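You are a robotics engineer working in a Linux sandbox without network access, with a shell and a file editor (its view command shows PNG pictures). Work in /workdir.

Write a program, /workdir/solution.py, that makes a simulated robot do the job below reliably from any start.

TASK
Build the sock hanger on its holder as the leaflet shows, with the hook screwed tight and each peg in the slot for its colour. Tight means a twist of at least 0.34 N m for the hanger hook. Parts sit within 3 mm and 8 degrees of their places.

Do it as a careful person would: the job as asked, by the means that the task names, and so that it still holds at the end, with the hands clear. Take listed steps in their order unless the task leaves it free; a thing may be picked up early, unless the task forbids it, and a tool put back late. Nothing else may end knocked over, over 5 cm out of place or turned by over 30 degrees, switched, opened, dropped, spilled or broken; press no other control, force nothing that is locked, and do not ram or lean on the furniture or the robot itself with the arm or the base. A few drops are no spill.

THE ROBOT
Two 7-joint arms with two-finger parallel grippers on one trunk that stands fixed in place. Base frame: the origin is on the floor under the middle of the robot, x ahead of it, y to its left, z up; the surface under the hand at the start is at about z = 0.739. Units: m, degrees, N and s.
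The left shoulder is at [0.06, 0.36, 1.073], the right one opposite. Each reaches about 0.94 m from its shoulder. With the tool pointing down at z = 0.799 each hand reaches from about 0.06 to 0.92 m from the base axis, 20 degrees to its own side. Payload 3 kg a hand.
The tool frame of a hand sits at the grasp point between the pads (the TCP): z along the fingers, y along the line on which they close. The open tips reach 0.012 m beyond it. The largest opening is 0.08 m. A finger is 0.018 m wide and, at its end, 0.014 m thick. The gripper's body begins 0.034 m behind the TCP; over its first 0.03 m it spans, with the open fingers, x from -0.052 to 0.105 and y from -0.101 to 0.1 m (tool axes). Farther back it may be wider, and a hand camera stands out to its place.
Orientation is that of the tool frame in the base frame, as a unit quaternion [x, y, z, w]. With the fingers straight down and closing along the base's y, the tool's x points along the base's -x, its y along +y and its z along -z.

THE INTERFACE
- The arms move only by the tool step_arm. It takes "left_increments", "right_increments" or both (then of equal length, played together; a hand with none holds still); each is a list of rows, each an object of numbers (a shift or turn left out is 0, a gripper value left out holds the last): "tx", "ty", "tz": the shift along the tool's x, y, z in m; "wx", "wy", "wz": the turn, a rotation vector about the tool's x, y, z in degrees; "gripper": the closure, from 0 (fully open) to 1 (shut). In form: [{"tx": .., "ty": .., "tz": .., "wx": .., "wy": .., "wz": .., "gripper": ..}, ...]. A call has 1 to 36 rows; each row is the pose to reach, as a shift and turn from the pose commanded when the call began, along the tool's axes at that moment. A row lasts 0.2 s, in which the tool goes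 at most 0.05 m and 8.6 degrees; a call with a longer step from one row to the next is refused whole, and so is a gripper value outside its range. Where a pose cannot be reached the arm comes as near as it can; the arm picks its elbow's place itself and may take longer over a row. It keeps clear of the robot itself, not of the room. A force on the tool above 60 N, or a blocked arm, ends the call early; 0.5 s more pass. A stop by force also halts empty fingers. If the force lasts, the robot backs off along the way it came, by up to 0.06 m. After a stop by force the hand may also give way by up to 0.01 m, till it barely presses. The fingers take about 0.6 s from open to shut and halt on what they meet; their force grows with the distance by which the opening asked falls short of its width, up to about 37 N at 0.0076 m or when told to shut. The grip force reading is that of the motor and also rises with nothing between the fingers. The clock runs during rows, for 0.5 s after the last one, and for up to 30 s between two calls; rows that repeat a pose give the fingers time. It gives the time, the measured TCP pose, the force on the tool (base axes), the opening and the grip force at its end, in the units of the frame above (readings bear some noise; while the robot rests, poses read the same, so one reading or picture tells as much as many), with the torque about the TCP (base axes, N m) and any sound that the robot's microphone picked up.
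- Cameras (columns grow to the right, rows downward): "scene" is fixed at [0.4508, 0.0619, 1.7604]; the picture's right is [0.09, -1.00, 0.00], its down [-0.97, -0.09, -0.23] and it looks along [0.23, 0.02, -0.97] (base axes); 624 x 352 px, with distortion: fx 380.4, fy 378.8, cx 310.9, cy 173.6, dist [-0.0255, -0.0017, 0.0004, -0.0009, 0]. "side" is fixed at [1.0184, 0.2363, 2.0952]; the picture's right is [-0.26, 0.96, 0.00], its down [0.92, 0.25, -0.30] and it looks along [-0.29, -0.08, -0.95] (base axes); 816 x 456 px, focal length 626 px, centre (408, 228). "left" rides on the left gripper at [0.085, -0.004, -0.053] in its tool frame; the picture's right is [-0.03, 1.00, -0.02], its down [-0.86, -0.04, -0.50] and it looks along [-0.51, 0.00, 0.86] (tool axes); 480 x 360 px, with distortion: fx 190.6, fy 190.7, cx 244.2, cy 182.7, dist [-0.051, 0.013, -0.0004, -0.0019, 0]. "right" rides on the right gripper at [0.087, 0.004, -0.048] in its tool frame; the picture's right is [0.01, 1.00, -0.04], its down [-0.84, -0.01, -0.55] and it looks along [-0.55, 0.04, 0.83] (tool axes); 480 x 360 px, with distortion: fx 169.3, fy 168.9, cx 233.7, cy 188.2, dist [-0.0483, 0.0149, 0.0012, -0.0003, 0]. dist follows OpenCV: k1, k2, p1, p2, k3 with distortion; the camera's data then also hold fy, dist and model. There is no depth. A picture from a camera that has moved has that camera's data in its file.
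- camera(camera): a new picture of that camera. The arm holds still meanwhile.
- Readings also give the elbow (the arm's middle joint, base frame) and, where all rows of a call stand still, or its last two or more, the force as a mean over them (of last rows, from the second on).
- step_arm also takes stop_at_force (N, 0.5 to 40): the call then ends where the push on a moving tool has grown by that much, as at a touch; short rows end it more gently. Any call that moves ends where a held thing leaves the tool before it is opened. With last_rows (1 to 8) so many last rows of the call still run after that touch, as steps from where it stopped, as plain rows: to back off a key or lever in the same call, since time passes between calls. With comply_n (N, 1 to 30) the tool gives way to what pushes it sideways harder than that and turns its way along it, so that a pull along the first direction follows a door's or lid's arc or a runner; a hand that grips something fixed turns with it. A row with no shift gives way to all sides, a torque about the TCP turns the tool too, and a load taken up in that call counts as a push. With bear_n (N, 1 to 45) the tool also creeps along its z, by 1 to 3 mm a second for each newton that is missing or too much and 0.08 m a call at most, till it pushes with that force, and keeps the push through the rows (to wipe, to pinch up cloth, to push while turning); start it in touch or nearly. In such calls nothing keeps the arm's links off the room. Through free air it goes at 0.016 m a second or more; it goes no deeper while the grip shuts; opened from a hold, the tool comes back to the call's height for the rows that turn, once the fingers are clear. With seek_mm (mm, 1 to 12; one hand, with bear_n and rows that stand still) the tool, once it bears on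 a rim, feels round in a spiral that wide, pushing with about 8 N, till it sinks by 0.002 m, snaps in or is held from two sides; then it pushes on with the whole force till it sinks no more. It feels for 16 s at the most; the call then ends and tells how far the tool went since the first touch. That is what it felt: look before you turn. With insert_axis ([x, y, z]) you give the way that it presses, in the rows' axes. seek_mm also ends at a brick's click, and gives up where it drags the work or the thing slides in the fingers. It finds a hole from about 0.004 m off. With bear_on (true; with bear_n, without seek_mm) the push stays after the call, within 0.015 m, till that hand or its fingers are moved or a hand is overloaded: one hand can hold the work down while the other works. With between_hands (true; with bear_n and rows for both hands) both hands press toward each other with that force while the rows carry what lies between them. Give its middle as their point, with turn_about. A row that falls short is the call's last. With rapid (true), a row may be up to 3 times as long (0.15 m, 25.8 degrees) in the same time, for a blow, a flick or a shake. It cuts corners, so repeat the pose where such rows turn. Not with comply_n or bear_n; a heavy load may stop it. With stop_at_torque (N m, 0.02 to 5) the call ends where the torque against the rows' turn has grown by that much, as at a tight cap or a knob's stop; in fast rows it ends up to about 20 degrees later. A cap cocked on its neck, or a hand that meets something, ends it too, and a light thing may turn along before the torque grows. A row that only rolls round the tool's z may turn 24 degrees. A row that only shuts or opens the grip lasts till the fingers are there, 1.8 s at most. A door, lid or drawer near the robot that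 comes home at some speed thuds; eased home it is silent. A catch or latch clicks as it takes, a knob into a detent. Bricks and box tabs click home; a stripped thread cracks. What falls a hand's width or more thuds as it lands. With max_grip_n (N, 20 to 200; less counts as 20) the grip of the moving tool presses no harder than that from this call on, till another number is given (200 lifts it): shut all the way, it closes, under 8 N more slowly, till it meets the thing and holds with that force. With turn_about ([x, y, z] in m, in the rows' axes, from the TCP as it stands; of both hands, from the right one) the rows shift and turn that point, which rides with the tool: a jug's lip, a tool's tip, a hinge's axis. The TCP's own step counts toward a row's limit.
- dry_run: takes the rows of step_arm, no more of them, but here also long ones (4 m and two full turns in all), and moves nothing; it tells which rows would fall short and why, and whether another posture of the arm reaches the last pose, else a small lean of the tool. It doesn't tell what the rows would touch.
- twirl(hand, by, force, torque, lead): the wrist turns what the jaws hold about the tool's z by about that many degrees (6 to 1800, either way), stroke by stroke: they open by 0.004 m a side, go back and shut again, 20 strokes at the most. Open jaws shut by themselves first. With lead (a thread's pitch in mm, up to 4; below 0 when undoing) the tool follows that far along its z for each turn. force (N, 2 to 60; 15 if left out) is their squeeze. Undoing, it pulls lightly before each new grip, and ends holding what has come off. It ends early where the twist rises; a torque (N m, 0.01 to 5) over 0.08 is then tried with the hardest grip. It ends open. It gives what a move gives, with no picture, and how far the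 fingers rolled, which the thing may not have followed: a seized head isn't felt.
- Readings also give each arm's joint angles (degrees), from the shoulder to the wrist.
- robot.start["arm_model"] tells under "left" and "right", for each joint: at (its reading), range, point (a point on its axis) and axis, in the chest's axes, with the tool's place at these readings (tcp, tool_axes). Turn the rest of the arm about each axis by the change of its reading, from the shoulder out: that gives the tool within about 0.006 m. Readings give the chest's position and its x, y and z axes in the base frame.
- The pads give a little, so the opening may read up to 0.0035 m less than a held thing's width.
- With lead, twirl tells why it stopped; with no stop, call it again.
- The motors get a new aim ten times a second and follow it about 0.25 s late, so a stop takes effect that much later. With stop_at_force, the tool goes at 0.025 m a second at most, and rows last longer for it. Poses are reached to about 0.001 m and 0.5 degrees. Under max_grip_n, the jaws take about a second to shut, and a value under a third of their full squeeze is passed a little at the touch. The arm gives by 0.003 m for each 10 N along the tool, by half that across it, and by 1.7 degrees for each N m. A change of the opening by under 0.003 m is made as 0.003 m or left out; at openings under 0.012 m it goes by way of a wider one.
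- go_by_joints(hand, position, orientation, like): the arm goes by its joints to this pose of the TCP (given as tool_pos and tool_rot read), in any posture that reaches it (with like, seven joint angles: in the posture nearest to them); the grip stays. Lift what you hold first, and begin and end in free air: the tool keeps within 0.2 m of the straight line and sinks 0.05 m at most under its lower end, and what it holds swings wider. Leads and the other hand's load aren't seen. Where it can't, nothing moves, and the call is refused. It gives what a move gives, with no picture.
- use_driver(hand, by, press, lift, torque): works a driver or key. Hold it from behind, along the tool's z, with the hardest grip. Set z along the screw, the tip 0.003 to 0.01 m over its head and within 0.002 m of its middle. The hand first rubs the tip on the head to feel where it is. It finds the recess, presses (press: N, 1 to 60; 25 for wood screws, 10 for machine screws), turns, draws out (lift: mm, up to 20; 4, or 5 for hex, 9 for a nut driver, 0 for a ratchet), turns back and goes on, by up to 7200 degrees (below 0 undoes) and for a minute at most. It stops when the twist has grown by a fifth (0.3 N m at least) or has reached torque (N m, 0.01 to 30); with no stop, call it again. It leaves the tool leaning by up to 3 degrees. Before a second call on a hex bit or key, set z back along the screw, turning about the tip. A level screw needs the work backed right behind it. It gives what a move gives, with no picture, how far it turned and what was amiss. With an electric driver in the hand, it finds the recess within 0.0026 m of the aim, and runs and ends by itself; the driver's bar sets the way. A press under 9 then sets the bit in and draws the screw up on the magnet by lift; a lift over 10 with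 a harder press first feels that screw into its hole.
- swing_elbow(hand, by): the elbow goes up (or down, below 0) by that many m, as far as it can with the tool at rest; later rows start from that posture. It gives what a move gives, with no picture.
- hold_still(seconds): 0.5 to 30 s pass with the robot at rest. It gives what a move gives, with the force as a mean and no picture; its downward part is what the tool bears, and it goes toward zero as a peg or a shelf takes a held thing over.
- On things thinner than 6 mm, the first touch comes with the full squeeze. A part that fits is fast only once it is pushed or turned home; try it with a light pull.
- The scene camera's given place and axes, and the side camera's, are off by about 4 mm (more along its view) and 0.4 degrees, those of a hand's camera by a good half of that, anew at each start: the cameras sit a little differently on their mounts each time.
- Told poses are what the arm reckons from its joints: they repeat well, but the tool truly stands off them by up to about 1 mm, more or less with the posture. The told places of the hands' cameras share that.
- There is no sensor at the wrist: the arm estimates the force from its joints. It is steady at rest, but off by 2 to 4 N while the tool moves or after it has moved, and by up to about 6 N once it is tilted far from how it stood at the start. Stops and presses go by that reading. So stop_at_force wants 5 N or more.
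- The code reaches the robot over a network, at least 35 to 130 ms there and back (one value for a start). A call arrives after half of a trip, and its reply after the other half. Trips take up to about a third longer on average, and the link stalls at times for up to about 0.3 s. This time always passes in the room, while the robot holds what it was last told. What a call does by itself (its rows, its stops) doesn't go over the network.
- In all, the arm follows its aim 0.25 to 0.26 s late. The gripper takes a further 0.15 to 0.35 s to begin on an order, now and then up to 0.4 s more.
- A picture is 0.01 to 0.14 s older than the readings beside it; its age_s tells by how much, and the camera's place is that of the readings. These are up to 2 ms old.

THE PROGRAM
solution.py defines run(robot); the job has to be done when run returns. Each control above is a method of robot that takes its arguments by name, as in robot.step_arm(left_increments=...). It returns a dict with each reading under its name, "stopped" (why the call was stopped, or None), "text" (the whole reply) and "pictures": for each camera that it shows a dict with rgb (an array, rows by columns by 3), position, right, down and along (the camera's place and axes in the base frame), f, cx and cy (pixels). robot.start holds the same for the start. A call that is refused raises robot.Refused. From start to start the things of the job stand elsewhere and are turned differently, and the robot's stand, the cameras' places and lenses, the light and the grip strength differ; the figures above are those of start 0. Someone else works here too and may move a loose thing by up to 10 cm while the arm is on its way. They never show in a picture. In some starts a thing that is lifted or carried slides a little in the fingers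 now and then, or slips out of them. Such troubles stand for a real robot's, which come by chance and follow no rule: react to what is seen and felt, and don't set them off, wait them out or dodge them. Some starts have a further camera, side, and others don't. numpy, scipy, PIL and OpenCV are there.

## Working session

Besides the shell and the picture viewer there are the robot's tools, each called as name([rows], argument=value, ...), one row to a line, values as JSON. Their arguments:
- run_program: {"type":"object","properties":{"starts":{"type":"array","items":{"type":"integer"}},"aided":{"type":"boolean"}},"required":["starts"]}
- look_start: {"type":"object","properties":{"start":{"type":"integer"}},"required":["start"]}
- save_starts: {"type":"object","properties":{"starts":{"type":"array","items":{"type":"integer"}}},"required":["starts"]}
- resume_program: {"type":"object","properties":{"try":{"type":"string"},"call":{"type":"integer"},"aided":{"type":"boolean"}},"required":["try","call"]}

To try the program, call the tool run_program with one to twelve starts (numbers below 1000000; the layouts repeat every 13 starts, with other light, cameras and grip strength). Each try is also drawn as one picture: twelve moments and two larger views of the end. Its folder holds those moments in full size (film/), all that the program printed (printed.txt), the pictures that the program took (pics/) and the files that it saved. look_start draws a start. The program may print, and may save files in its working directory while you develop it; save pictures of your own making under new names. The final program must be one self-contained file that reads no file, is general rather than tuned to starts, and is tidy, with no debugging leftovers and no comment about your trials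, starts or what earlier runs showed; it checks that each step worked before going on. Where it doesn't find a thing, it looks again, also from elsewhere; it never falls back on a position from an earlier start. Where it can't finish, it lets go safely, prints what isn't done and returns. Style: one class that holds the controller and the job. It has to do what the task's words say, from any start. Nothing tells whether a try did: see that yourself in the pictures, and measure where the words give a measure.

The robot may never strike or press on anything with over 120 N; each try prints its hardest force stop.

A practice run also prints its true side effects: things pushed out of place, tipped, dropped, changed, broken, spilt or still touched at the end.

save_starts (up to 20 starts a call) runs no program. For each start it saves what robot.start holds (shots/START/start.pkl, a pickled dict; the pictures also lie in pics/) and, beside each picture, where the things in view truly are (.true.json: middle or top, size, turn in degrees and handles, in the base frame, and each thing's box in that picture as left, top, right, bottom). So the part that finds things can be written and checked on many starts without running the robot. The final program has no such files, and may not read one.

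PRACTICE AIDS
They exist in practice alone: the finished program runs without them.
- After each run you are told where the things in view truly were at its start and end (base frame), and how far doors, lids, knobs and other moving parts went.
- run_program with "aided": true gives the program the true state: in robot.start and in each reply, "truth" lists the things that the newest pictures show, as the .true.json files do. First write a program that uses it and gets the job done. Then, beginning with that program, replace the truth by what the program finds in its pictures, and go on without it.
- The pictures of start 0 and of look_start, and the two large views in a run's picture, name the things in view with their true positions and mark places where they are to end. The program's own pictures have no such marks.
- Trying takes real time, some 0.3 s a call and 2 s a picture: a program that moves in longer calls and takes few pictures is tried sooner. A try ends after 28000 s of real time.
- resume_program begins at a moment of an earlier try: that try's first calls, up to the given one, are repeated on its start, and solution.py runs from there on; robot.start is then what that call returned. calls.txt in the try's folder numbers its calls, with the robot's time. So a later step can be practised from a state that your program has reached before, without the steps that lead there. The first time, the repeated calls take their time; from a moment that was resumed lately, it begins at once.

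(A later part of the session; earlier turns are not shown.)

```bash
cd /workdir && ls -la runs/045_start126 runs/045_start124 runs/044_start123 | head -40; ls runs | wc -l; du -sh runs; cat dev/debug.py
```

```text
runs/044_start123:
total 16
drwxr-xr-x   2 agent agent  4096 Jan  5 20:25 .
drwxr-xr-x 245 agent agent 12288 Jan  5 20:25 ..

runs/045_start124:
total 16
drwxr-xr-x   2 agent agent  4096 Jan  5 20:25 .
drwxr-xr-x 245 agent agent 12288 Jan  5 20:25 ..

runs/045_start126:
total 16
drwxr-xr-x   2 agent agent  4096 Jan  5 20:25 .
drwxr-xr-x 245 agent agent 12288 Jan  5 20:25 ..
243
17G	runs


# ======== DEV ONLY ========
import pickle, time, copy, traceback
np.set_printoptions(precision=4, suppress=True, linewidth=200)
_log = open("log.txt", "w"); _depth = [0]; _B = [None]; _n = [0]
def L(*a):
    print("  " * _depth[0] + " ".join(str(x) for x in a), file=_log, flush=True)
def ps(p):
    return "(%.1f %.1f %.1f|y%.1f t%.1f)" % (*(p[:3, 3] * 1000), heading(p[:3, 0]), min(angle_between(p[:3, 2], Z), 999))
def brief(x):
    if isinstance(x, np.ndarray): return ps(x) if x.shape == (4, 4) else (str(x) if x.size < 7 else "arr")
    if isinstance(x, Record):
        if hasattr(x, "rgb"): return "view%s" % getattr(x, "n", "")
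        if hasattr(x, "name"): return x.name
        if hasattr(x, "depth"): return "station"
        if hasattr(x, "grip"): return "move[%.1f %s %s grip%s end%s final=%s]" % (x.cost, x.hand, brief(x.part), ps(x.grip), ps(pose_of(x.place) @ x.way), getattr(x.place, "name", "station"))
        if hasattr(x, "kind"): return "%s/%s%s" % (x.kind, getattr(x, "colour", ""), ps(x.pose))
        return str({k: brief(v) for k, v in vars(x).items()})
    if isinstance(x, (list, tuple)): return "[" + ",".join(brief(y) for y in x) + "]" if len(x) < 7 and not (len(x) > 2 and hasattr(x[0], "kind")) else "[%d]" % len(x)
    if isinstance(x, float): return "%.4g" % x
    return str(x)
def wrap(name):
    f = getattr(HangerBuilder, name)
    def g(self, *a, **k):
        L(name, *[brief(x) for x in a], *["%s=%s" % (x, brief(y)) for x, y in k.items()]); _depth[0] += 1; t = time.process_time()
        try: r = f(self, *a, **k)
        finally: _depth[0] -= 1
        t = time.process_time() - t
        if r is not None or t > 2: L("=" + name, brief(r), "cpu%.1f" % t if t > 2 else "")
        return r
    setattr(HangerBuilder, name, g)
QUIET = set("hanger on_stud follow_rack without_hanger loose_parts __init__ height_over push straighten tool opening play go rise others surroundings path_to arrived look plan hover with_pegs stations refit park grip holding free_parts built twist is_parked relax follow shows_colour taking_costs hemmed_in_by way_out rack_slots work build".split())
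for _name, _f in list(vars(HangerBuilder).items()):
    if callable(_f) and _name not in QUIET: wrap(_name)
_look = HangerBuilder.look
def look(self, hand):
    v = _look(self, hand); v.n = _n[0]; _n[0] += 1
    pickle.dump(dict(view=v, parts=self.parts, scale=self.scale, table=self.table, truth=self.robot.truth, state={k: x for k, x in vars(self).items() if k not in ("robot", "reading")}), open("v%03d.pkl" % v.n, "wb"))
    L("PIC", v.n, hand); return v
HangerBuilder.look = look
_fit = fit
def fit(body, views, scale, freedom, *a, **k):
    import sys
    p0 = body[0].pose.copy(); r = _fit(body, views, scale, freedom, *a, **k)
    _shares.append((r.share, r.count))
    if k.get("calibrate") and "self" in sys._getframe(1).f_locals:
        L("fit", body[0].kind, len(body), "share %.2f n%d" % (r.share, r.count), "d", (1000 * (body[0].pose - p0)[:3, 3]).round(1), rotation_of(body[0].pose @ inverse(p0)).round(1), ps(body[0].pose), true_of(body[0]))
        if k.get("calibrate"): L("scale %.4f" % r.scale, [((m[:3, 3] * 1000).round(1), rotation_of(m).round(2)) for m in _B[0].mounts.values()])
    return r
_shares = []
def said(name, part, p0):
    L(name, part.kind, "%.2f n%d /%d" % (*max(_shares), len(_shares)), "d", (1000 * (part.pose - p0)[:3, 3]).round(1), rotation_of(part.pose @ inverse(p0)).round(1), ps(part.pose), true_of(part))
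_refit = HangerBuilder.refit
def refit(self, body, *a, **k):
    p0 = body[0].pose.copy(); _shares.clear(); r = _refit(self, body, *a, **k); said("refit", body[0], p0); return r
HangerBuilder.refit = refit
_mh = measure_held
def measure_held(part, view, *a, **k):
    _shares.clear(); r = _mh(part, view, *a, **k); said("held", new_part(part.kind, view.tool @ r), part.pose); return r
def true_of(part):
    T = [x for x in _B[0].robot.truth or [] if part.kind in x["name"]]
    if not T: return ""
    c = _B[0].scale * model(part.kind).corners; c = apply(part.pose, (c.min(0) + c.max(0)) / 2)
    x = min(T, key=lambda x: np.linalg.norm(x["centre"] - c))
    return "TRUE d%s y%s t%s" % ((1000 * (x["centre"] - c)).round(1), x.get("yaw"), x.get("tilt"))
class Proxy:
    def __init__(s, r): s.r = r; s.start = r.start; s.Refused = r.Refused; s.truth = None; s.n = 0
    def __getattr__(s, name):
        def f(**k):
            d = getattr(s.r, name)(**k); s.n += 1
            if name == "camera": s.truth = d.get("truth"); return d
            if name == "dry_run": L("#%d dry" % s.n, d["text"][:150]); return d
            hs = [h for h in HANDS if h + "_increments" in k or k.get("hand") == h]
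            for h in hs:
                rows = k.get(h + "_increments", [{}]); o = {a: b for a, b in k.items() if "increments" not in a}
                L("#%d %s %s %dr" % (s.n, name if name != "step_arm" else "", h[0], len(rows)), "g%.0f" % (80 - 80 * rows[-1]["gripper"]) if "gripper" in rows[-1] else "", o or "",
                  (1000 * np.array(d[h + "_tool_pos"])).round(1), "F", d[h + "_ft_force"], "Tz", d[h + "_wrist_torque"][2], "w%.1f/%.0f" % (1000 * d[h + "_grip_width"], d[h + "_gripper_force"]),
                  "q", np.int32(d[h + "_joint angles"]), "t%.0f" % d["time_s"], ("STOP " + d["stopped"]) if d["stopped"] else "",
                  {a: b for a, b in d.items() if a not in s.start and "mean force" not in a and a != "truth" and "joints allow" not in a} or "")
            return d
        return f
def run(robot):
    b = _B[0] = HangerBuilder(Proxy(robot))
    try: b.work()
    except Exception: L(traceback.format_exc()); print(traceback.format_exc()[-200:])
def restore(self, run, n):
    d = pickle.load(open("/workdir/runs/%s/v%03d.pkl" % (run, n), "rb"))
    if "state" in d:
        self.__dict__.update(d["state"])
        for p in self.parts:
            if not hasattr(p, "carrier"): p.carrier = p.rack
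        return
    v = d["view"]; self.parts, self.scale, self.table = d["parts"], d["scale"], d["table"]
    self.mounts[v.hand][:] = v.mount; self.balances[v.hand][:] = v.balance; self.holder = self.parts[0]
```

```bash
cd /workdir && for d in runs/*; do n=$(ls $d | wc -l); echo -n "$(basename $d | sed s/_start/:/)=$n "; done; echo; df -h /workdir | tail -1
```

```text
002:6=1 003:0=0 004:1=0 004:2=0 004:3=0 004:4=0 004:5=0 004:6=0 005:10=0 005:11=0 005:12=0 005:13=0 005:7=0 005:8=0 005:9=0 006:18=0 007:0=0 008:0=0 009:0=0 010:0=0 011:0=0 011:1=0 011:2=0 011:3=0 012:0=0 013:0=0 014:0=0 015:13=0 015:14=0 015:15=0 015:16=0 015:17=0 015:18=0 015:19=0 015:20=0 015:21=0 015:22=0 015:23=0 015:24=0 018:0=0 018:1=0 018:2=0 018:3=0 018:4=0 018:5=0 019:14=0 019:15=0 019:19=0 019:21=0 019:22=0 019:23=0 020:1=50 020:10=176 020:2=25 020:3=122 020:5=105 020:7=130 020:8=115 020:9=135 021:3=8 022:3=8 023:12=62 023:14=92 023:15=106 023:16=103 023:17=132 023:18=94 023:20=109 023:22=73 023:23=119 023:24=87 024:0=94 024:10=109 024:12=111 024:15=111 024:17=142 024:20=106 024:22=102 024:24=91 024:6=87 024:8=100 025:0=91 025:12=95 025:17=102 025:24=104 025:25=102 025:27=106 025:29=112 025:30=106 025:31=89 025:34=124 026:0=92 026:12=96 026:17=91 026:22=100 026:24=77 026:25=96 026:29=98 026:34=118 027:24=6 028:0=88 028:17=105 028:22=126 028:24=107 028:30=94 028:32=89 028:33=106 028:34=117 028:37=101 028:39=94 029:1=120 029:10=123 029:12=42 029:2=273 029:3=98 029:34=132 029:37=104 029:5=134 030:1=97 030:10=120 030:12=138 030:2=138 030:34=91 030:37=113 030:4=97 030:5=99 030:6=92 030:7=103 031:52=4 031:53=4 031:54=4 031:55=4 031:56=4 031:57=4 031:58=4 031:59=4 031:60=4 031:61=4 031:62=4 031:63=4 032:54=38 032:59=142 032:62=131 032:63=90 032:64=115 032:65=92 032:66=112 032:67=41 033:68=88 033:69=49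 033:70=110 033:71=121 033:72=148 033:73=163 033:74=112 033:75=83 033:76=71 033:88=136 034:77=92 034:78=100 034:79=97 034:80=101 034:81=98 034:82=93 034:83=86 034:84=95 034:85=104 034:86=102 034:87=113 034:89=141 036:59=99 036:85=109 036:87=99 036:89=96 037:59=103 037:85=104 037:87=59 037:89=251 038:100=0 038:101=0 038:90=0 038:91=0 038:92=0 038:93=0 038:94=0 038:95=0 038:96=0 038:97=0 038:98=0 038:99=0 039:102=0 039:103=0 039:104=0 039:105=0 039:106=0 039:107=0 040:1=0 040:2=0 040:3=0 041:108=0 041:109=0 041:110=0 041:111=0 041:112=0 041:113=0 041:114=0 041:115=0 041:116=0 041:117=0 042:108=0 042:109=0 042:110=0 042:111=0 042:112=0 042:113=0 042:114=0 042:115=0 043:108=0 043:109=0 043:113=0 043:118=0 043:119=0 043:120=0 043:121=0 043:122=0 044:109=0 044:113=0 044:118=0 044:121=0 044:122=0 044:123=0 045:124=0 045:125=0 045:126=0 045:127=0 045:128=0 045:129=0 045:130=0 045:131=0 045:132=0 045:133=0 045:134=0 045:135=0 
/dev/vda        252G   18G   64G  23% /
```

run_program(starts=[126])

```text
start 126: the program ran to its end; ended at 1311 s after 765 calls; force stops 0; side effects: none; picture: runs/046_start126/film.png
truly, at the start (base frame, m): hanger hub middle [0.9, 0.151, 0.756], turned 5.0 degrees; hanger arm middle [0.772, 0.18, 0.742], turned -43.0 degrees; hanger arm middle [0.605, -0.141, 0.742], turned 42.0 degrees; hanger arm middle [0.859, -0.046, 0.742], turned -89.0 degrees; hanger arm middle [0.752, -0.178, 0.742], turned 65.0 degrees; hanger peg middle [0.563, -0.265, 0.777], turned 94.0 degrees; hanger peg middle [0.613, -0.348, 0.777], turned -85.0 degrees; hanger peg middle [0.803, -0.385, 0.777], turned 80.0 degrees; hanger peg middle [0.608, -0.263, 0.777], turned 93.0 degrees; hanger peg middle [0.81, -0.343, 0.777], turned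 -102.0 degrees; hanger peg middle [0.566, -0.308, 0.777], turned 94.0 degrees; hanger peg middle [0.862, -0.309, 0.777], turned 80.0 degrees; hanger peg middle [0.854, -0.351, 0.777], turned 80.0 degrees; hanger peg middle [0.61, -0.305, 0.777], turned 94.0 degrees; hanger peg middle [0.847, -0.393, 0.777], turned 80.0 degrees; hanger peg middle [0.569, -0.351, 0.777], turned 94.0 degrees
truly, at the end (base frame, m): hanger hub middle [0.702, -0.098, 0.806], turned 39.0 degrees; hanger arm middle [0.641, -0.149, 0.808], turned -140.0 degrees; hanger arm middle [0.651, -0.036, 0.808], turned 129.0 degrees; hanger arm middle [0.764, -0.048, 0.808], turned 39.0 degrees; hanger arm middle [0.753, -0.16, 0.808], turned -50.0 degrees; hanger peg middle [0.665, -0.053, 0.789], turned 128.0 degrees; hanger peg middle [0.658, -0.135, 0.789], turned -139.0 degrees; hanger peg middle [0.747, -0.062, 0.789], turned 35.0 degrees; hanger peg middle [0.739, -0.143, 0.789], turned -53.0 degrees; hanger peg middle [0.759, -0.167, 0.789], turned -53.0 degrees; hanger peg middle [0.634, -0.155, 0.789], turned 40.0 degrees; hanger peg middle [0.772, -0.042, 0.789], turned 37.0 degrees; hanger peg middle [0.645, -0.029, 0.789], turned 130.0 degrees; hanger peg middle [0.779, -0.191, 0.789], turned 129.0 degrees; hanger peg middle [0.796, -0.022, 0.789], turned 37.0 degrees; hanger peg middle [0.609, -0.176, 0.789], turned 40.0 degrees
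```

```bash
cd /workdir && dev/st runs/046_*; grep -n "^  *carry_out\|^carry_out\|search" runs/046_start126/log.txt | cut -c1-200; cat src/p1_geom.py src/p5_plan.py
```

```text
start126 arR34> !con:104 !con:121 S@16 arR34> S@22 arR42> S@28 huL7 rub  arR3 arR6 arR2 arL1 hoL15t94> hoR2 peR3 peR3 peR2 peR2 peR5 peR4 peR1 peR0 peR3 peR1 peR0 peR0 swin swin swin
95:  carry_out move[33.7 right arm/white(755.0 -179.7 730.2|y65.6 t0.0) grip(17.6 4.5 19.6|y-161.2 t178.2) end(680.0 -470.0 730.2|y60.0 t0.0) final=station]
122:      search arm/white(755.0 -179.7 730.2|y65.6 t0.0)
158:      =search True cpu15.0
167:  carry_out move[34.0 right arm/white(752.3 -178.6 730.0|y65.3 t0.0) grip(63.0 -0.9 18.8|y150.4 t177.9) end(720.0 70.0 730.2|y150.0 t0.0) final=station]
204:    search arm/white(720.4 69.9 729.2|y150.0 t0.1)
243:    =search True cpu13.8
251:  carry_out move[42.2 right arm/white(860.3 -46.9 730.2|y-89.2 t0.0) grip(63.3 -1.4 23.0|y-5.8 t160.9) end(770.0 -520.0 730.2|y-150.0 t0.0) final=station]
289:    search arm/white(770.9 -520.1 729.3|y-150.0 t0.3)
325:    =search True cpu11.3
333:  carry_out move[7.1 left hub/teal(900.9 151.5 730.2|y5.6 t0.0) grip(-13.7 0.0 29.7|y-0.0 t150.0) end(702.0 -98.9 780.1|y39.3 t0.0) final=hub]
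410:  carry_out move[2.8 right arm/white(604.9 -141.3 730.2|y42.0 t0.0) grip(-4.9 0.0 22.4|y180.0 t170.0) end(651.3 -36.3 796.9|y129.4 t0.0) final=arm 2]
467:  carry_out move[6.1 right arm/white(701.6 39.5 730.7|y118.6 t0.0) grip(53.8 0.0 21.0|y180.0 t180.0) end(753.1 -161.1 796.9|y-51.1 t0.0) final=arm 4]
524:  carry_out move[1.5 right arm/white(777.3 -534.5 730.3|y-160.9 t0.0) grip(-19.6 0.0 21.0|y-0.0 t180.0) end(765.2 -48.5 796.9|y38.9 t0.0) final=arm 1]
580:  carry_out move[1.3 left arm/white(773.1 179.9 730.2|y-43.2 t0.0) grip(-19.6 0.0 22.4|y180.0 t170.0) end(640.5 -149.8 796.9|y-140.3 t0.0) final=arm 3]
651:  carry_out move[14.9 left hook/teal(700.4 291.0 756.0|y-123.4 t93.8) grip(5.2 0.0 72.8|y-0.0 t135.0) end(720.0 70.0 730.2|y90.0 t0.0) final=station]
694:  carry_out move[2.5 right hook/teal(720.0 70.0 730.2|y90.0 t0.0) grip(0.0 0.0 70.6|y180.0 t180.0) end(702.9 -98.5 818.9|y159.9 t0.0) final=hook]
956:  carry_out move[3.1 right peg/yellow(802.8 -385.1 807.0|y79.8 t0.0) grip(0.0 0.0 14.4|y165.0 t170.0) end(745.6 -62.3 818.9|y41.5 t0.0) final=yellow peg of arm 1]
1026:  carry_out move[3.1 right peg/yellow(613.7 -348.1 807.0|y93.7 t0.0) grip(0.0 0.0 14.4|y165.0 t170.0) end(656.8 -134.7 818.9|y38.5 t0.0) final=yellow peg of arm 3]
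1087:  carry_out move[2.3 right peg/yellow(608.0 -262.8 807.0|y93.8 t0.0) grip(0.0 0.0 13.1|y-150.0 t180.0) end(734.3 -146.6 818.9|y-56.6 t0.0) final=yellow peg of arm 4]
1149:  carry_out move[1.6 right peg/yellow(564.0 -265.6 807.0|y93.6 t0.0) grip(0.0 0.0 13.1|y-150.0 t180.0) end(665.1 -55.0 818.9|y130.7 t0.0) final=yellow peg of arm 2]
1225:  carry_out move[4.8 right peg/blue(861.2 -309.5 807.0|y79.9 t0.0) grip(0.0 0.0 14.4|y135.0 t170.0) end(767.4 -41.1 818.9|y41.9 t0.0) final=blue peg of arm 1]
1287:  carry_out move[3.6 right peg/blue(854.1 -352.0 807.0|y79.7 t0.0) grip(0.0 0.0 14.4|y150.0 t170.0) end(642.7 -32.5 818.9|y131.7 t0.0) final=blue peg of arm 2]
1349:  carry_out move[0.7 right peg/blue(566.9 -308.9 807.0|y93.7 t0.0) grip(0.0 0.0 13.1|y180.0 t180.0) end(632.4 -155.5 818.9|y39.5 t0.0) final=blue peg of arm 3]
1410:  carry_out move[0.0 right peg/blue(810.3 -343.6 807.0|y79.4 t0.0) grip(0.0 0.0 13.1|y180.0 t180.0) end(751.8 -171.9 818.9|y124.4 t0.0) final=blue peg of arm 4]
1486:  carry_out move[3.1 right peg/red(847.3 -394.5 807.0|y79.4 t0.0) grip(0.0 0.0 14.4|y150.0 t170.0) end(792.0 -19.8 818.9|y41.5 t0.0) final=red peg of arm 1]
1548:  carry_out move[0.6 right peg/red(819.5 -302.9 807.0|y78.6 t0.0) grip(0.0 0.0 13.1|y180.0 t180.0) end(622.9 -7.2 818.9|y-48.9 t0.0) final=red peg of arm 2]
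1611:  carry_out move[0.0 right peg/red(611.5 -305.8 807.0|y93.7 t0.0) grip(0.0 0.0 13.1|y180.0 t180.0) end(769.2 -198.2 818.9|y123.9 t0.0) final=red peg of arm 4]
1673:  carry_out move[0.0 right peg/red(570.5 -351.9 807.0|y93.4 t0.0) grip(0.0 0.0 13.1|y180.0 t180.0) end(607.6 -174.0 818.9|y38.9 t0.0) final=red peg of arm 3]
"""Builds the sock hanger on its holder: hub, four arms, hook and twelve pegs.

Poses are 4 x 4 matrices in the base frame, lengths are metres and angles degrees.
Every part has a small solid model. Its pose comes from fitting the model's edges to
pictures of the hand cameras; grips are chosen by reach and clearance.
"""
from contextlib import contextmanager, suppress
from functools import lru_cache
from itertools import permutations, product
from types import SimpleNamespace as Record

import cv2
import numpy as np
from numpy.linalg import inv as inverse
from scipy import ndimage
from scipy.optimize import linear_sum_assignment
from scipy.spatial.transform import Rotation

HANDS = ("left", "right")
SIDES = {"left": 1, "right": -1}
X, Y, Z = np.eye(3)
MM = 0.001
FULL_OPENING = 0.08
PIXEL_OFFSET = 0.5
TABLE_HEIGHT = 0.739
TABLE_SIDES = np.array(list(product((-0.07, 0.2), (-0.57, 0.57), [0])))
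AREA = np.array([[0.40, -0.70], [1.20, 0.76]])

SHOULDER = np.array([0.06, 0.36, 1.073])
UPPER_ARM, FOREARM, WRIST_OFFSET, WRIST_BACK = 0.3266, 0.3928, 0.088, 0.207
ROLL_MIDDLE, ROLL_RANGE = -45.0, 164.0

# Boxes round the gripper's body, its camera and the wrist, in mm in the tool frame.
HAND_FRONT = [((-19, -101, -50), (19, 101, -34)), ((-52, -28, -80), (-19, 28, -35)),
              ((62, -24, -80), (108, 24, -33))]
HAND_BACK = [((-26, -102, -75), (26, 102, -55)), ((-32, -104, -106), (32, 104, -75)),
             ((30, -24, -110), (108, 24, -80)), ((-52, -52, -250), (52, 52, -106))]
MARGIN_COSTS = {1: np.inf, 3: 6.0, 6: 2.0, 12: 0.7}
REGRIP_COST = 6.0
ROUGH_COST = 45.0
MOST_MOVES = 60
MOST_DEAD_ENDS = 6
DRAG_HEIGHT = 10 * MM
DROOP = 20.0
HANGER_LIFT = 0.09
ROOM_TO_REACH = 0.15
CLEAR_HEIGHT = 0.14

GIVE_PER_NEWTON = 0.45 * MM
PUSH_FIT_LENGTH = 27 * MM
PUSH_FIT_FORCE = 48.0
PROBES = MM * np.array([(0, 0), (0, 1.7), (0, -1.7), (0, 3.4), (0, -3.4), (7, 0), (-7, 0), (0, 5), (0, -5)])
SOCKET_PLAY = 2.85
THREAD_LEAD = 1.7 * MM
TIGHT_TWIST = 0.6
TIP_EDGE = MM * np.array([7, 0, 11.5])
CAMERA_IN_TOOL = np.array([0.085, 0.0, -0.05])
PARKED = np.array([0.55, 0.66, 1.06])
PARKED_JOINTS = [-31, 5, 0, 113, 0, 61, -31]
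OVERVIEW = (("right", 0.62, -0.25), ("right", 0.60, 0.0), ("left", 0.62, 0.42), ("left", 0.62, 0.2), ("left", 0.60, 0.0))

# Sizes of the kit in mm; one common scale factor is measured at every start.
SIZE = Record(
    socket=41.63, socket_hole=27.79, socket_top=62.5, socket_depth=15.0,
    strip_width=28.37, strip_top=6.8,
    post_in=139.0, post_out=154.17, post_width=28.33, post_top=67.1,
    hub=51.63, hub_bottom=11.5, hub_top=29.45, spigot=26.8, stud=10.8, stud_top=53.0,
    hub_corner=4.34, hub_hole=10.1, hub_hole_at=17.12,
    arm_length=140.94, arm_width=21.07, arm_bottom=13.4, arm_top=22.55, foot=11.5,
    tenon=9.64, tenon_at=-64.73, arm_seat=17.15,
    slot_length=16.67, slot_width=10.81, slot_first=-22.82, slot_pitch=32.37,
    rack_length=148.7, rack_width=91.7, rack_top=78.5, rack_board=7.0,
    rack_pitch=43.75, rack_row=45.8,
    head=19.3, head_height=10.6, neck=10.0, neck_width=15.2, neck_thickness=9.6,
    legs=15.5, legs_width=13.3, legs_thickness=8.4, jaws=56.0, jaws_width=9.0, peg_length=72.0, peg_tip=6.2,
    flange=50.8, flange_top=4.4, boss=28.9, boss_top=21.5,
    wire=7.2, ring=18.75, ring_at=54.5, ring_from=-33.7, stem_top=29.4,
    sheet_width=405.0, sheet_height=330.0, sheet_lean=30.0,
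)
MIDDLE = {"hub": (0, 0, 19), "arm": (0, 0, 16), "hook": (0, 0, 16), "peg": (0, 0, -18)}
SYMMETRY = {"hub": 4, "arm": 1, "hook": 1, "peg": 2, "holder": 4, "rack": 2}
SPINE = {"hub": [(0, 0, 6), (0, 0, 26), (0, 0, 46)], "arm": [(x, 0, 18) for x in range(-63, 64, 21)],
         "hook": [(0, 0, 14), (18, 0, 54), (0, 0, 73), (-18, 0, 54)], "peg": [(0, 0, z) for z in range(6, -70, -18)]}
PLAN_VIEW = MM * np.array([0, -150, 62])
PEG_TINTS = {"red": (0.7, -0.3, -0.4), "yellow": (0.4, 0.25, -0.65), "blue": (-0.4, 0.03, 0.37)}


# ---------------------------------------------------------------------------- geometry

def unit(v):
    v = np.asarray(v, float)
    return v / np.maximum(np.linalg.norm(v, axis=-1, keepdims=True), 1e-12)


def shift(v):
    pose = np.eye(4)
    pose[:3, 3] = v
    return pose


def turn(axis, degrees=1.0):
    pose = np.eye(4)
    pose[:3, :3] = cv2.Rodrigues(np.radians(np.asarray(axis, float) * degrees))[0]
    return pose


def apply(pose, points):
    return np.asarray(points, float) @ pose[:3, :3].T + pose[:3, 3]


def rotation_of(pose):
    """The rotation vector of a pose, in degrees."""
    return Rotation.from_matrix(pose[:3, :3]).as_rotvec(degrees=True)


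def gap(a, b):
    """The distance and the angle between two poses."""
    cosine = (np.sum(a[:3, :3] * b[:3, :3]) - 1) / 2
    return np.linalg.norm(a[:3, 3] - b[:3, 3]), np.degrees(np.arccos(np.clip(cosine, -1, 1)))


def blend(a, b, share):
    step = inverse(a) @ b
    return a @ shift(share * step[:3, 3]) @ turn(rotation_of(step), share)


def angle_between(a, b):
    return np.degrees(np.arccos(np.clip(unit(a) @ unit(b), -1, 1)))


def tilt_between(a, b):
    """How much two poses of a part differ in which way is up."""
    return angle_between(a[2, :3], b[2, :3])


def heading(v):
    return np.degrees(np.arctan2(v[1], v[0]))


def wrapped(degrees, period=360.0):
    return (degrees + period / 2) % period - period / 2


def levelled(pose):
    return shift(pose[:3, 3]) @ turn(Z, heading(pose[:3, 0]))


def pointing_down(position, yaw=0.0, pitch=0.0):
    """A tool pose; at yaw 0 its camera is on the robot's side, pitch points it ahead."""
    return shift(position) @ turn(Z, yaw) @ turn(Y, 180 - pitch)


# ----------------------------------------------------------------- reach and clearance

def posture(hand, tools):
    """Roughly how an arm with its elbow up stands for each of the tool poses."""
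    axes, shoulder = tools[..., :3, :3], SHOULDER * (1, SIDES[hand], 1)
    flange = tools[..., :3, 3] - WRIST_BACK * axes[..., 2]
    home = unit((shoulder - flange) * (1, 1, 0))
    offset = unit(np.einsum("...i,...ij->...j", home, axes) * (1, 1, 0))
    wrist = flange + WRIST_OFFSET * np.einsum("...ij,...j->...i", axes, offset)
    stretch = np.linalg.norm(shoulder - wrist, axis=-1)
    corner = np.arccos(np.clip((FOREARM ** 2 + stretch ** 2 - UPPER_ARM ** 2) / (2 * FOREARM * stretch), -1, 1))
    rise = np.arcsin((shoulder - wrist)[..., 2] / stretch)
    slope = np.arctan2(-axes[..., 2, 2], -(home * axes[..., 2]).sum(-1))
    roll = SIDES[hand] * np.degrees(np.arctan2(offset[..., 1], offset[..., 0]))
    return Record(shoulder=shoulder, wrist=wrist, stretch=stretch, roll=wrapped(roll - ROLL_MIDDLE),
                  bend=np.degrees(slope - corner - rise) - 12,
                  sideways=np.degrees(np.arcsin(np.abs(np.cross(home, axes[..., 2])[..., 2]).clip(0, 1))))


def strain(hand, tools):
    """How awkward tool poses are for an arm; infinite where it can't take them."""
    arm = posture(hand, tools)
    lean = np.degrees(np.arccos(-tools[..., 2, 2].clip(-1, 1)))
    roll_left = ROLL_RANGE - np.abs(arm.roll) - 0.4 * arm.sideways
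    cost = lean / 15 + 4 * ramp(arm.stretch, 0.685, 0.717) + ramp(roll_left, 90, 0) + 2 * ramp(arm.bend, 5, -30)
    return np.where((arm.stretch < 0.717) & (roll_left > 8) & (arm.bend > -30), cost, np.inf)


def route(hand, start, end, step=0.04, turn_step=8.0):
    """Tool poses from start to end along a line, turning the way round that the wrist can."""
    lean = angle_between(start[:3, 2], end[:3, 2])
    axis = unit(np.cross(Z, end[:3, 2] @ start[:3, :3]))
    twist = heading((inverse(start @ turn(axis, lean)) @ end)[:3, 0])
    expected = SIDES[hand] * (posture(hand, start).roll - posture(hand, end).roll)
    twist = expected + wrapped(twist - expected)
    way = end[:3, 3] - start[:3, 3]
    count = int(max(np.linalg.norm(way) / step, np.hypot(lean, twist) / turn_step)) + 1
    return [shift(t * way) @ start @ turn(axis, t * lean) @ turn(Z, t * twist)
            for t in np.arange(1, count + 1) / count]


def rows_for(origin, poses):
    """The rows for step_arm; their rotation vectors run on beyond half a turn."""
    rows, last = [], np.zeros(3)
    for pose in poses:
        step = inverse(origin) @ pose
        vector = rotation_of(step)
        last = min((vector, vector - 360 * unit(vector)), key=lambda v: np.linalg.norm(v - last))
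        rows.append(dict(zip(("tx", "ty", "tz", "wx", "wy", "wz"), np.r_[step[:3, 3], last].tolist())))
    return rows


def surface_points(boxes, spacing):
    points = []
    for low, high in boxes:
        steps = [np.linspace(a, b, int((b - a) / spacing) + 2) for a, b in zip(low, high)]
        grid = np.array(list(product(*steps)))
        points.append(grid[((grid == low) | (grid == high)).any(1)])
    return np.vstack(points)


@lru_cache(maxsize=None)
def hand_points():
    """Points on a shut hand in its tool frame, how they move as it opens, and the room to keep under them."""
    fingers = surface_points(finger_boxes(0.01 * MM), 7 * MM)
    body = np.vstack([surface_points(MM * np.array(HAND_FRONT), 10 * MM),
                      surface_points(MM * np.array(HAND_BACK), 25 * MM)])
    points, counts = np.vstack([fingers, body]), (len(fingers), len(body))
    return points, np.sign(points[:, 1]) * np.repeat((0.5, 0), counts), MM * np.repeat((0.5, 5), counts)


@lru_cache(maxsize=None)
def part_points(kind):
    shape = model(kind)
    return np.vstack([shape.corners, shape.points[::3]])


def cells_of(points):
    return (points[..., :2] - AREA[0]) / MM


def relief(parts, table, scale):
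    """Height maps of the table with the parts on it, which are widened by each of the margins."""
    heights = np.full(np.int32(cells_of(AREA[1])), table, np.float32)
    pieces = [piece for part in parts for piece in np.split(
        apply(part.pose, scale * model(part.kind).corners), model(part.kind).piece_ends)]
    for piece in sorted(pieces, key=lambda piece: piece[:, 2].max()):
        hull = cv2.convexHull(np.int32(16 * cells_of(piece)[:, ::-1]))
        cv2.fillConvexPoly(heights, hull, piece[:, 2].max(), shift=4)
    maps = []
    for more in np.diff([0, *MARGIN_COSTS]):
        heights = cv2.dilate(heights, cv2.getStructuringElement(cv2.MORPH_ELLIPSE, (2 * int(more) + 1,) * 2))
        maps.append(heights)
    return np.array(maps)


def depth_in(heights, points):
    """How far points lie under a height map, or under each of several."""
    cells = np.int32(cells_of(points) + 0.5).clip(0, np.array(heights.shape[-2:]) - 1)
    return heights[..., cells[..., 0], cells[..., 1]] - points[..., 2]


def placed(poses, points):
    return points @ poses[:, :3, :3].transpose(0, 2, 1) + poses[:, None, :3, 3]


def hand_depth(tools, openings, heights, spacing=1):
    """How far the hand reaches under a height map at each tool pose."""
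    points, spread, room = (values[::spacing] for values in hand_points())
    points = placed(tools, points) + spread[:, None] * np.reshape(openings, (-1, 1, 1)) * tools[:, None, :3, 1]
    return (depth_in(heights, points) + room).max(-1)


def lift_needed(hand, tools, openings, heights):
    """How far each tool pose has to go up for hand and forearm to clear a height map."""
    arm = posture(hand, tools)
    disc = 0.035 * np.array(list(product(range(-2, 3), range(-2, 3), [-2])))
    forearm = [(arm.wrist + back * unit(arm.shoulder - arm.wrist))[:, None] + disc for back in (0.0, 0.13)]
    return np.maximum(hand_depth(tools, openings, heights), depth_in(heights, np.hstack(forearm)).max(-1))


def pose_costs(hand, tools, openings, maps):
    """The strain of tool poses plus a price for little room; infinite where they can't be taken."""
    costs, openings = np.full(len(tools), np.inf), np.broadcast_to(openings, len(tools))
    level = (np.abs(tools[:, 2, 1]) < 0.38) & (tools[:, 2, 2] < -0.2)
    costs[level] = np.maximum(strain(hand, tools[level]), strain(hand, shift(0.08 * Z) @ tools[level]))
    possible = np.flatnonzero(np.isfinite(costs))
    for first in range(0, len(possible), 40):
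        some = possible[first:first + 40]
        touching = lift_needed(hand, tools[some], openings[some], maps) > 0
        costs[some] += np.where(touching.T, list(MARGIN_COSTS.values()), 0).max(1)
    return costs + 10 * np.abs(tools[:, 2, 1])


def way_free(part, scale, roofs, walls, centre):
    """The shift, away from the centre if it can be, that brings a part out from under other things, or None."""
    points = apply(part.pose, scale * part_points(part.kind)) + DRAG_HEIGHT * Z
    outward = heading(points.mean(0) - centre)
    for length, angle in sorted(product(range(0, 150, 10), range(-120, 121, 15)), key=lambda way: way[0] + abs(way[1]) / 2):
        way = length * MM * turn(Z, outward + angle)[:3, 0]
        if depth_in(roofs, points + way).max() < 0:
            blocked = [np.sum(depth_in(walls, points + share * way) > 0) for share in np.linspace(0, 1, 20)]
            if max(blocked) == blocked[0]:
                return way + 4 * MM * unit(way)
    return None


def ways_off(rack, point, scale, walls, ground):
    """Shifts that slide a rack over the table to leave more room at a point, each with its gain, the best first."""
    def room(way):
        return min(np.linalg.norm(rim + way - point, axis=1).min(), ROOM_TO_REACH)

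    rim, ways = apply(rack.pose, scale * part_points("rack") * (1, 1, 0) + 2 * MM * Z), []
    core = (rim + rack.pose[:3, 3]) / 2 * (1, 1, 0)
    for angle in range(0, 360, 10):
        for way in np.outer(np.arange(0.01, 0.25, 0.01), turn(Z, angle)[:3, 0]):
            more_blocked = np.sum(depth_in(walls, rim + way) > 0) - np.sum(depth_in(walls, rim) > 0)
            if more_blocked > 1 or not depth_in(ground, core + way).all():
                break
            ways.append((room(way) - room(0 * way) - np.linalg.norm(way) / 10, way))
    return sorted((entry for entry in ways if entry[0] > 0.01), key=lambda entry: -entry[0])


# -------------------------------------------------------------------------------- grips

def faces_of(kind):
    """The sides from which a part can be taken, in mm.

    Each has a frame (z outward, y along the closing line), its height in that frame, the part's width,
    the slack of the open fingers, the places along x and the depths for the pads, and the tool's pitches.
    """
    s, wide = SIZE, range(-60, 61, 15)
    if kind == "hub":
        half = (s.hub_top - s.hub_bottom) / 2
        return [(turn(Z, yaw) @ shift((s.hub_top - half) * Z) @ turn(Y, side), s.hub / 2 if side % 180 else half,
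                 s.hub, 16, (0,) if side % 180 else (0, -14, 14), (14, 8), wide)
                for yaw, side in product(range(0, 360, 90), repeat=2) if yaw < 180]
    if kind == "arm":
        across = s.arm_top - s.arm_bottom, s.arm_width
        return [(shift((s.arm_top - across[0] / 2) * Z - 20 * X) @ turn(X, 90 * side), across[side % 2] / 2,
                 across[1 - side % 2], (15, 34)[side % 2], (-15, 20, 55) if side else range(-15, 76, 15), (13, 7.5),
                 wide if side else range(-60, 61, 10)) for side in range(4)]
    if kind == "hook":
        ring = shift(s.ring_at * Z)
        return ([(ring @ turn(Y, angle), s.ring, s.wire, 19, (0,), (13,), (-30, 0, 30)) for angle in range(-105, 121, 15)]
                + [(ring @ turn(Z, yaw) @ turn(Y, 90), s.wire / 2, 2 * s.ring + s.wire, 16, (0,), (13, 10, 8),
                    range(-40, 41, 5)) for yaw in (90, 270)])
    if kind == "rack":
        return [(turn(Z, yaw), s.rack_top, 70, 0, (0,), (0,), range(-30, 31, 15)) for yaw in (-30, 30)]
    heads = [shift(s.head_height / 2 * Z) @ turn(Z, yaw) for yaw in range(0, 360, 15)]
    return ([(head, s.head_height / 2, s.head - 1, 9, (0,), (9.3,), range(-40, 41, 10)) for head in heads[:12]]
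            + [(head @ turn(Y, 90), s.head / 2, s.head - 1, 12, (0,), (16.5,), range(-60, 61, 5)) for head in heads])


def grip_set(poses, widths, openings, prices):
    return Record(poses=np.array(poses), widths=np.array(widths), openings=np.array(openings), prices=np.array(prices))


@lru_cache(maxsize=None)
def firm_grips(kind, scale):
    """The grips in which a part lies flat between the pads: tool poses in its frame, widths, openings and prices."""
    options, points = [], scale * part_points(kind)
    for frame, top, width, slack, places, depths, pitches in faces_of(kind):
        boxes = np.vstack([finger_boxes(MM * (scale * width + 3)), grown(MM * np.array(HAND_FRONT + HAND_BACK), 3 * MM)])
        for x, depth, yaw, pitch in product(places, depths, (0, 180), pitches):
            grip = scaled(frame, scale * MM) @ dipped(pointing_down(MM * (scale * (x * X + top * Z) - depth * Z), yaw, pitch))
            local = apply(inverse(grip), points)[:, None]
            if not ((local > boxes[:, 0]) & (local < boxes[:, 1])).all(-1).any():
                price = abs(x) / 20 + (depth < depths[0]) + 4 * (kind == "arm" and x < 0)
                options.append((grip, scale * MM * width, MM * (scale * width + slack), price))
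    return grip_set(*zip(*options))


def rough_grips(part, scale, heights, count=300000):
    """Grips that only get some of a part between the pads, enough to bring it to a free spot; no width is known.

    They are drawn at random and sifted, with ever more points of the hand, for those that clear the part and a height map.
    """
    random, spine = np.random.default_rng(0), apply(part.pose, scale * MM * np.array(SPINE[part.kind]))
    heights, found = np.maximum(heights, relief([part], 0, scale)[1]), []
    while len(found) < 12 and sum(len(lot[0]) for lot in found) < 30:
        openings = MM * random.uniform(20, 78, count)
        on_pads = MM * random.uniform((-4, -12, 0), (4, 12, 8), (count, 3))
        turns = Rotation.from_euler("ZYX", random.uniform((0, 115, -21), (360, 245, 21), (count, 3)), degrees=True)
        tools = np.tile(np.eye(4), (count, 1, 1))
        tools[:, :3, :3], tools[:, :3, 3] = turns.as_matrix(), random.choice(spine, count) - turns.apply(on_pads)
        skews = tools[:, :3, 1] @ unit(spine[-1] - spine[0])
        levers = np.linalg.norm(tools[:, :3, 3] - part.pose[:3, 3], axis=1)
        prices = 20 * (openings + levers + skews ** 4) + np.abs(on_pads) @ (100, 200, 200)
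        costs = prices + np.min([strain(hand, tools) for hand in HANDS], 0)
        kept = np.argsort(costs)[:np.isfinite(costs).sum()]
        for spacing in (131, 43, 13, 3):
            kept = kept[:3000 * spacing]
            kept = kept[hand_depth(tools[kept], openings[kept], heights, spacing) < 0]
        found.append((inverse(part.pose) @ tools[kept], np.nan * kept, openings[kept], prices[kept]))
    return grip_set(*map(np.concatenate, zip(*found)))


def dipped(tool):
    """The pose in which the lowest corner of the pads is as high as the given tool point."""
    return shift(MM * (np.abs(tool[2, :3]) @ (9, 20, 12)) * Z) @ tool


def ways_in(kind):
    """The poses, in the frame of its place, in which a part may be let go; a peg may stand proud at first."""
    count = 12 if kind == "hook" else SYMMETRY[kind]
    heights = (0, 9 * MM, 14 * MM, PUSH_FIT_LENGTH) if kind == "peg" else (0,)
    return [shift(height * Z) @ turn(Z, 360 * n / count) for height in heights for n in range(count)]


def free_spots(part, maps, ground, centre, scale):
    """Poses on free spots of the table round the centre in which a part can be put down on its way."""
    room = cv2.distanceTransform(ground & (maps[0] < centre[2] + MM), cv2.DIST_L2, 3)
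    spots = level_grid(centre[2], 0.01).reshape(-1, 3)
    merits = depth_in(room, spots * (1, 1, 0)).clip(0, 100) - 120 * np.linalg.norm(spots - centre, axis=1)
    poses, resting = [], ways_to_rest(part, scale)
    for hand in HANDS * 3:
        in_reach = np.linalg.norm((spots - SHOULDER * (1, SIDES[hand], 1))[:, :2], axis=1) < 0.73
        best = spots[np.where(in_reach, merits, -np.inf).argmax()]
        poses += [shift(best) @ turn(Z, yaw) @ pose for yaw, pose in product(range(0, 360, 30), resting)]
        merits[np.linalg.norm(spots - best, axis=1) < 0.1] = -np.inf
    points = placed(np.array(poses), scale * part_points(part.kind))
    room_to_topple = 10 + 0.35 * (points[..., 2] - centre[2]) / MM
    return np.array(poses)[(depth_in(room, points * (1, 1, 0)) > room_to_topple).all(1)]


def ways_to_rest(part, scale):
    """Poses over the origin in which to put a part down: about as it lies, upright, and on the way to upright."""
    poses = [scaled(pose, scale) for pose in rests(part.kind)]
    nearest = min((twin for pose in poses for twin in twins(part.kind, pose)), key=lambda pose: tilt_between(pose, part.pose))
    if part.kind == "peg" or nearest[2, 2] > 0.999:
        return [nearest]
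    return [nearest] + [pose for pose in poses if pose[2, 2] > 0.7 or part.kind != "hook" and abs(pose[2, 0]) > 0.999]


def ways_down(part, rest, scale):
    """The poses, in the frame of a resting pose, from which a part tips into it when let go."""
    corners, ups, ways = scale * model(part.kind).corners, [rest[2, :3]], []
    if 3 < tilt_between(rest, part.pose) < tilt_between(ways_to_rest(part, scale)[0], part.pose) + 1:
        ups.append(part.pose[2, :3])
    if part.kind == "hook" and rest[2, 2] > 0.999:
        ups += [apply(turn(Z, yaw) @ turn(Y, 30), Z) for yaw in range(0, 360, 90)]
    for up in ups:
        pivot = corners[np.argmin(corners @ up)]
        tilt = turn(unit(np.cross(up, ups[0])), angle_between(up, ups[0]))
        ways.append(shift(pivot + np.min((corners - pivot) @ ups[0]) * ups[0]) @ tilt @ shift(-pivot))
    return ways


def lowest_of(part, scale):
    return apply(part.pose, scale * model(part.kind).corners)[:, 2].min()


def holding_costs(poses, grips, maps):
    """Costs by pose of the part, hand and grip."""
    return np.reshape([[pose_costs(hand, pose @ grips.poses, grips.openings, maps) + grips.prices / 2 for hand in HANDS]
                       for pose in poses], (len(poses), len(HANDS), len(grips.poses)))


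def ending_costs(ends, grips, maps):
    """Holding costs for pairs of a place and a way in, plus a price for letting go short of the place."""
    costs = holding_costs([pose_of(place) @ way for place, way in ends], grips, maps)
    return costs + np.reshape([300 * np.linalg.norm(way[:3, 3]) for _, way in ends], (-1, 1, 1))


def fitting_costs(kind, ends, grips):
    """Pegs are best held from above and across their slot; the hook along its axis, for a long first stroke."""
    if kind != "hook":
        off_axis = np.linalg.norm(grips.poses[:, :2, 3], axis=1) > MM
        return (kind == "peg") * (3 * REGRIP_COST * off_axis + 1.5 * np.abs(grips.poses[:, 0, 1]))
    tools = np.reshape([pose_of(place) @ way for place, way in ends], (-1, 1, 4, 4)) @ grips.poses
    costs = np.stack([np.abs(SIDES[hand] * posture(hand, tools).roll - 90) / 40 for hand in HANDS], 1)
    return np.where((grips.poses[:, 2, 2] < -0.999) & (np.abs(grips.poses[:, 0, 3]) < MM), costs, np.inf)


def new_place(local, on=None, depth=0.0, part=None, wants_push=False, **names):
    """Where a part goes: it sinks in by depth, at the pose local of the part that fills the place it is on."""
    return Record(local=local, on=on, depth=depth, part=part, wants_push=wants_push, **names)


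def pose_of(place):
    if place.on is None:
        return place.local
    return (pose_of(place.on) if place.on.part is None else place.on.part.pose) @ place.local


def stand_in(seat):
    return new_part(seat.kind, pose_of(seat))


def onward_costs(goal_costs, stops, stop_costs):
    """For each stop, what the cheapest chain of moves from there to a goal costs."""
    first = {}
    taking = stop_costs[[first.setdefault(id(place), number) for number, (place, _) in enumerate(stops)]]
    onward = np.full(len(stops), np.inf)
    for _ in range(4):
        ends = np.vstack([goal_costs, stop_costs + onward[:, None, None]])
        onward = (taking + ends.min(0)).min((1, 2)) + REGRIP_COST
    return onward


def cheapest_move(part, grips, ends, costs, rival=Record(cost=np.inf)):
    """The move with the least of the costs by end, hand and grip, unless the rival is as cheap."""
    if costs.min(initial=np.inf) >= rival.cost:
        return rival
    end, hand, grip = np.unravel_index(costs.argmin(), costs.shape)
    return Record(cost=costs.min(), part=part, hand=HANDS[hand], grip=grips.poses[grip], width=grips.widths[grip],
                  opening=grips.openings[grip], rough=np.isnan(grips.widths[grip]), place=ends[end][0], way=ends[end][1])
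```

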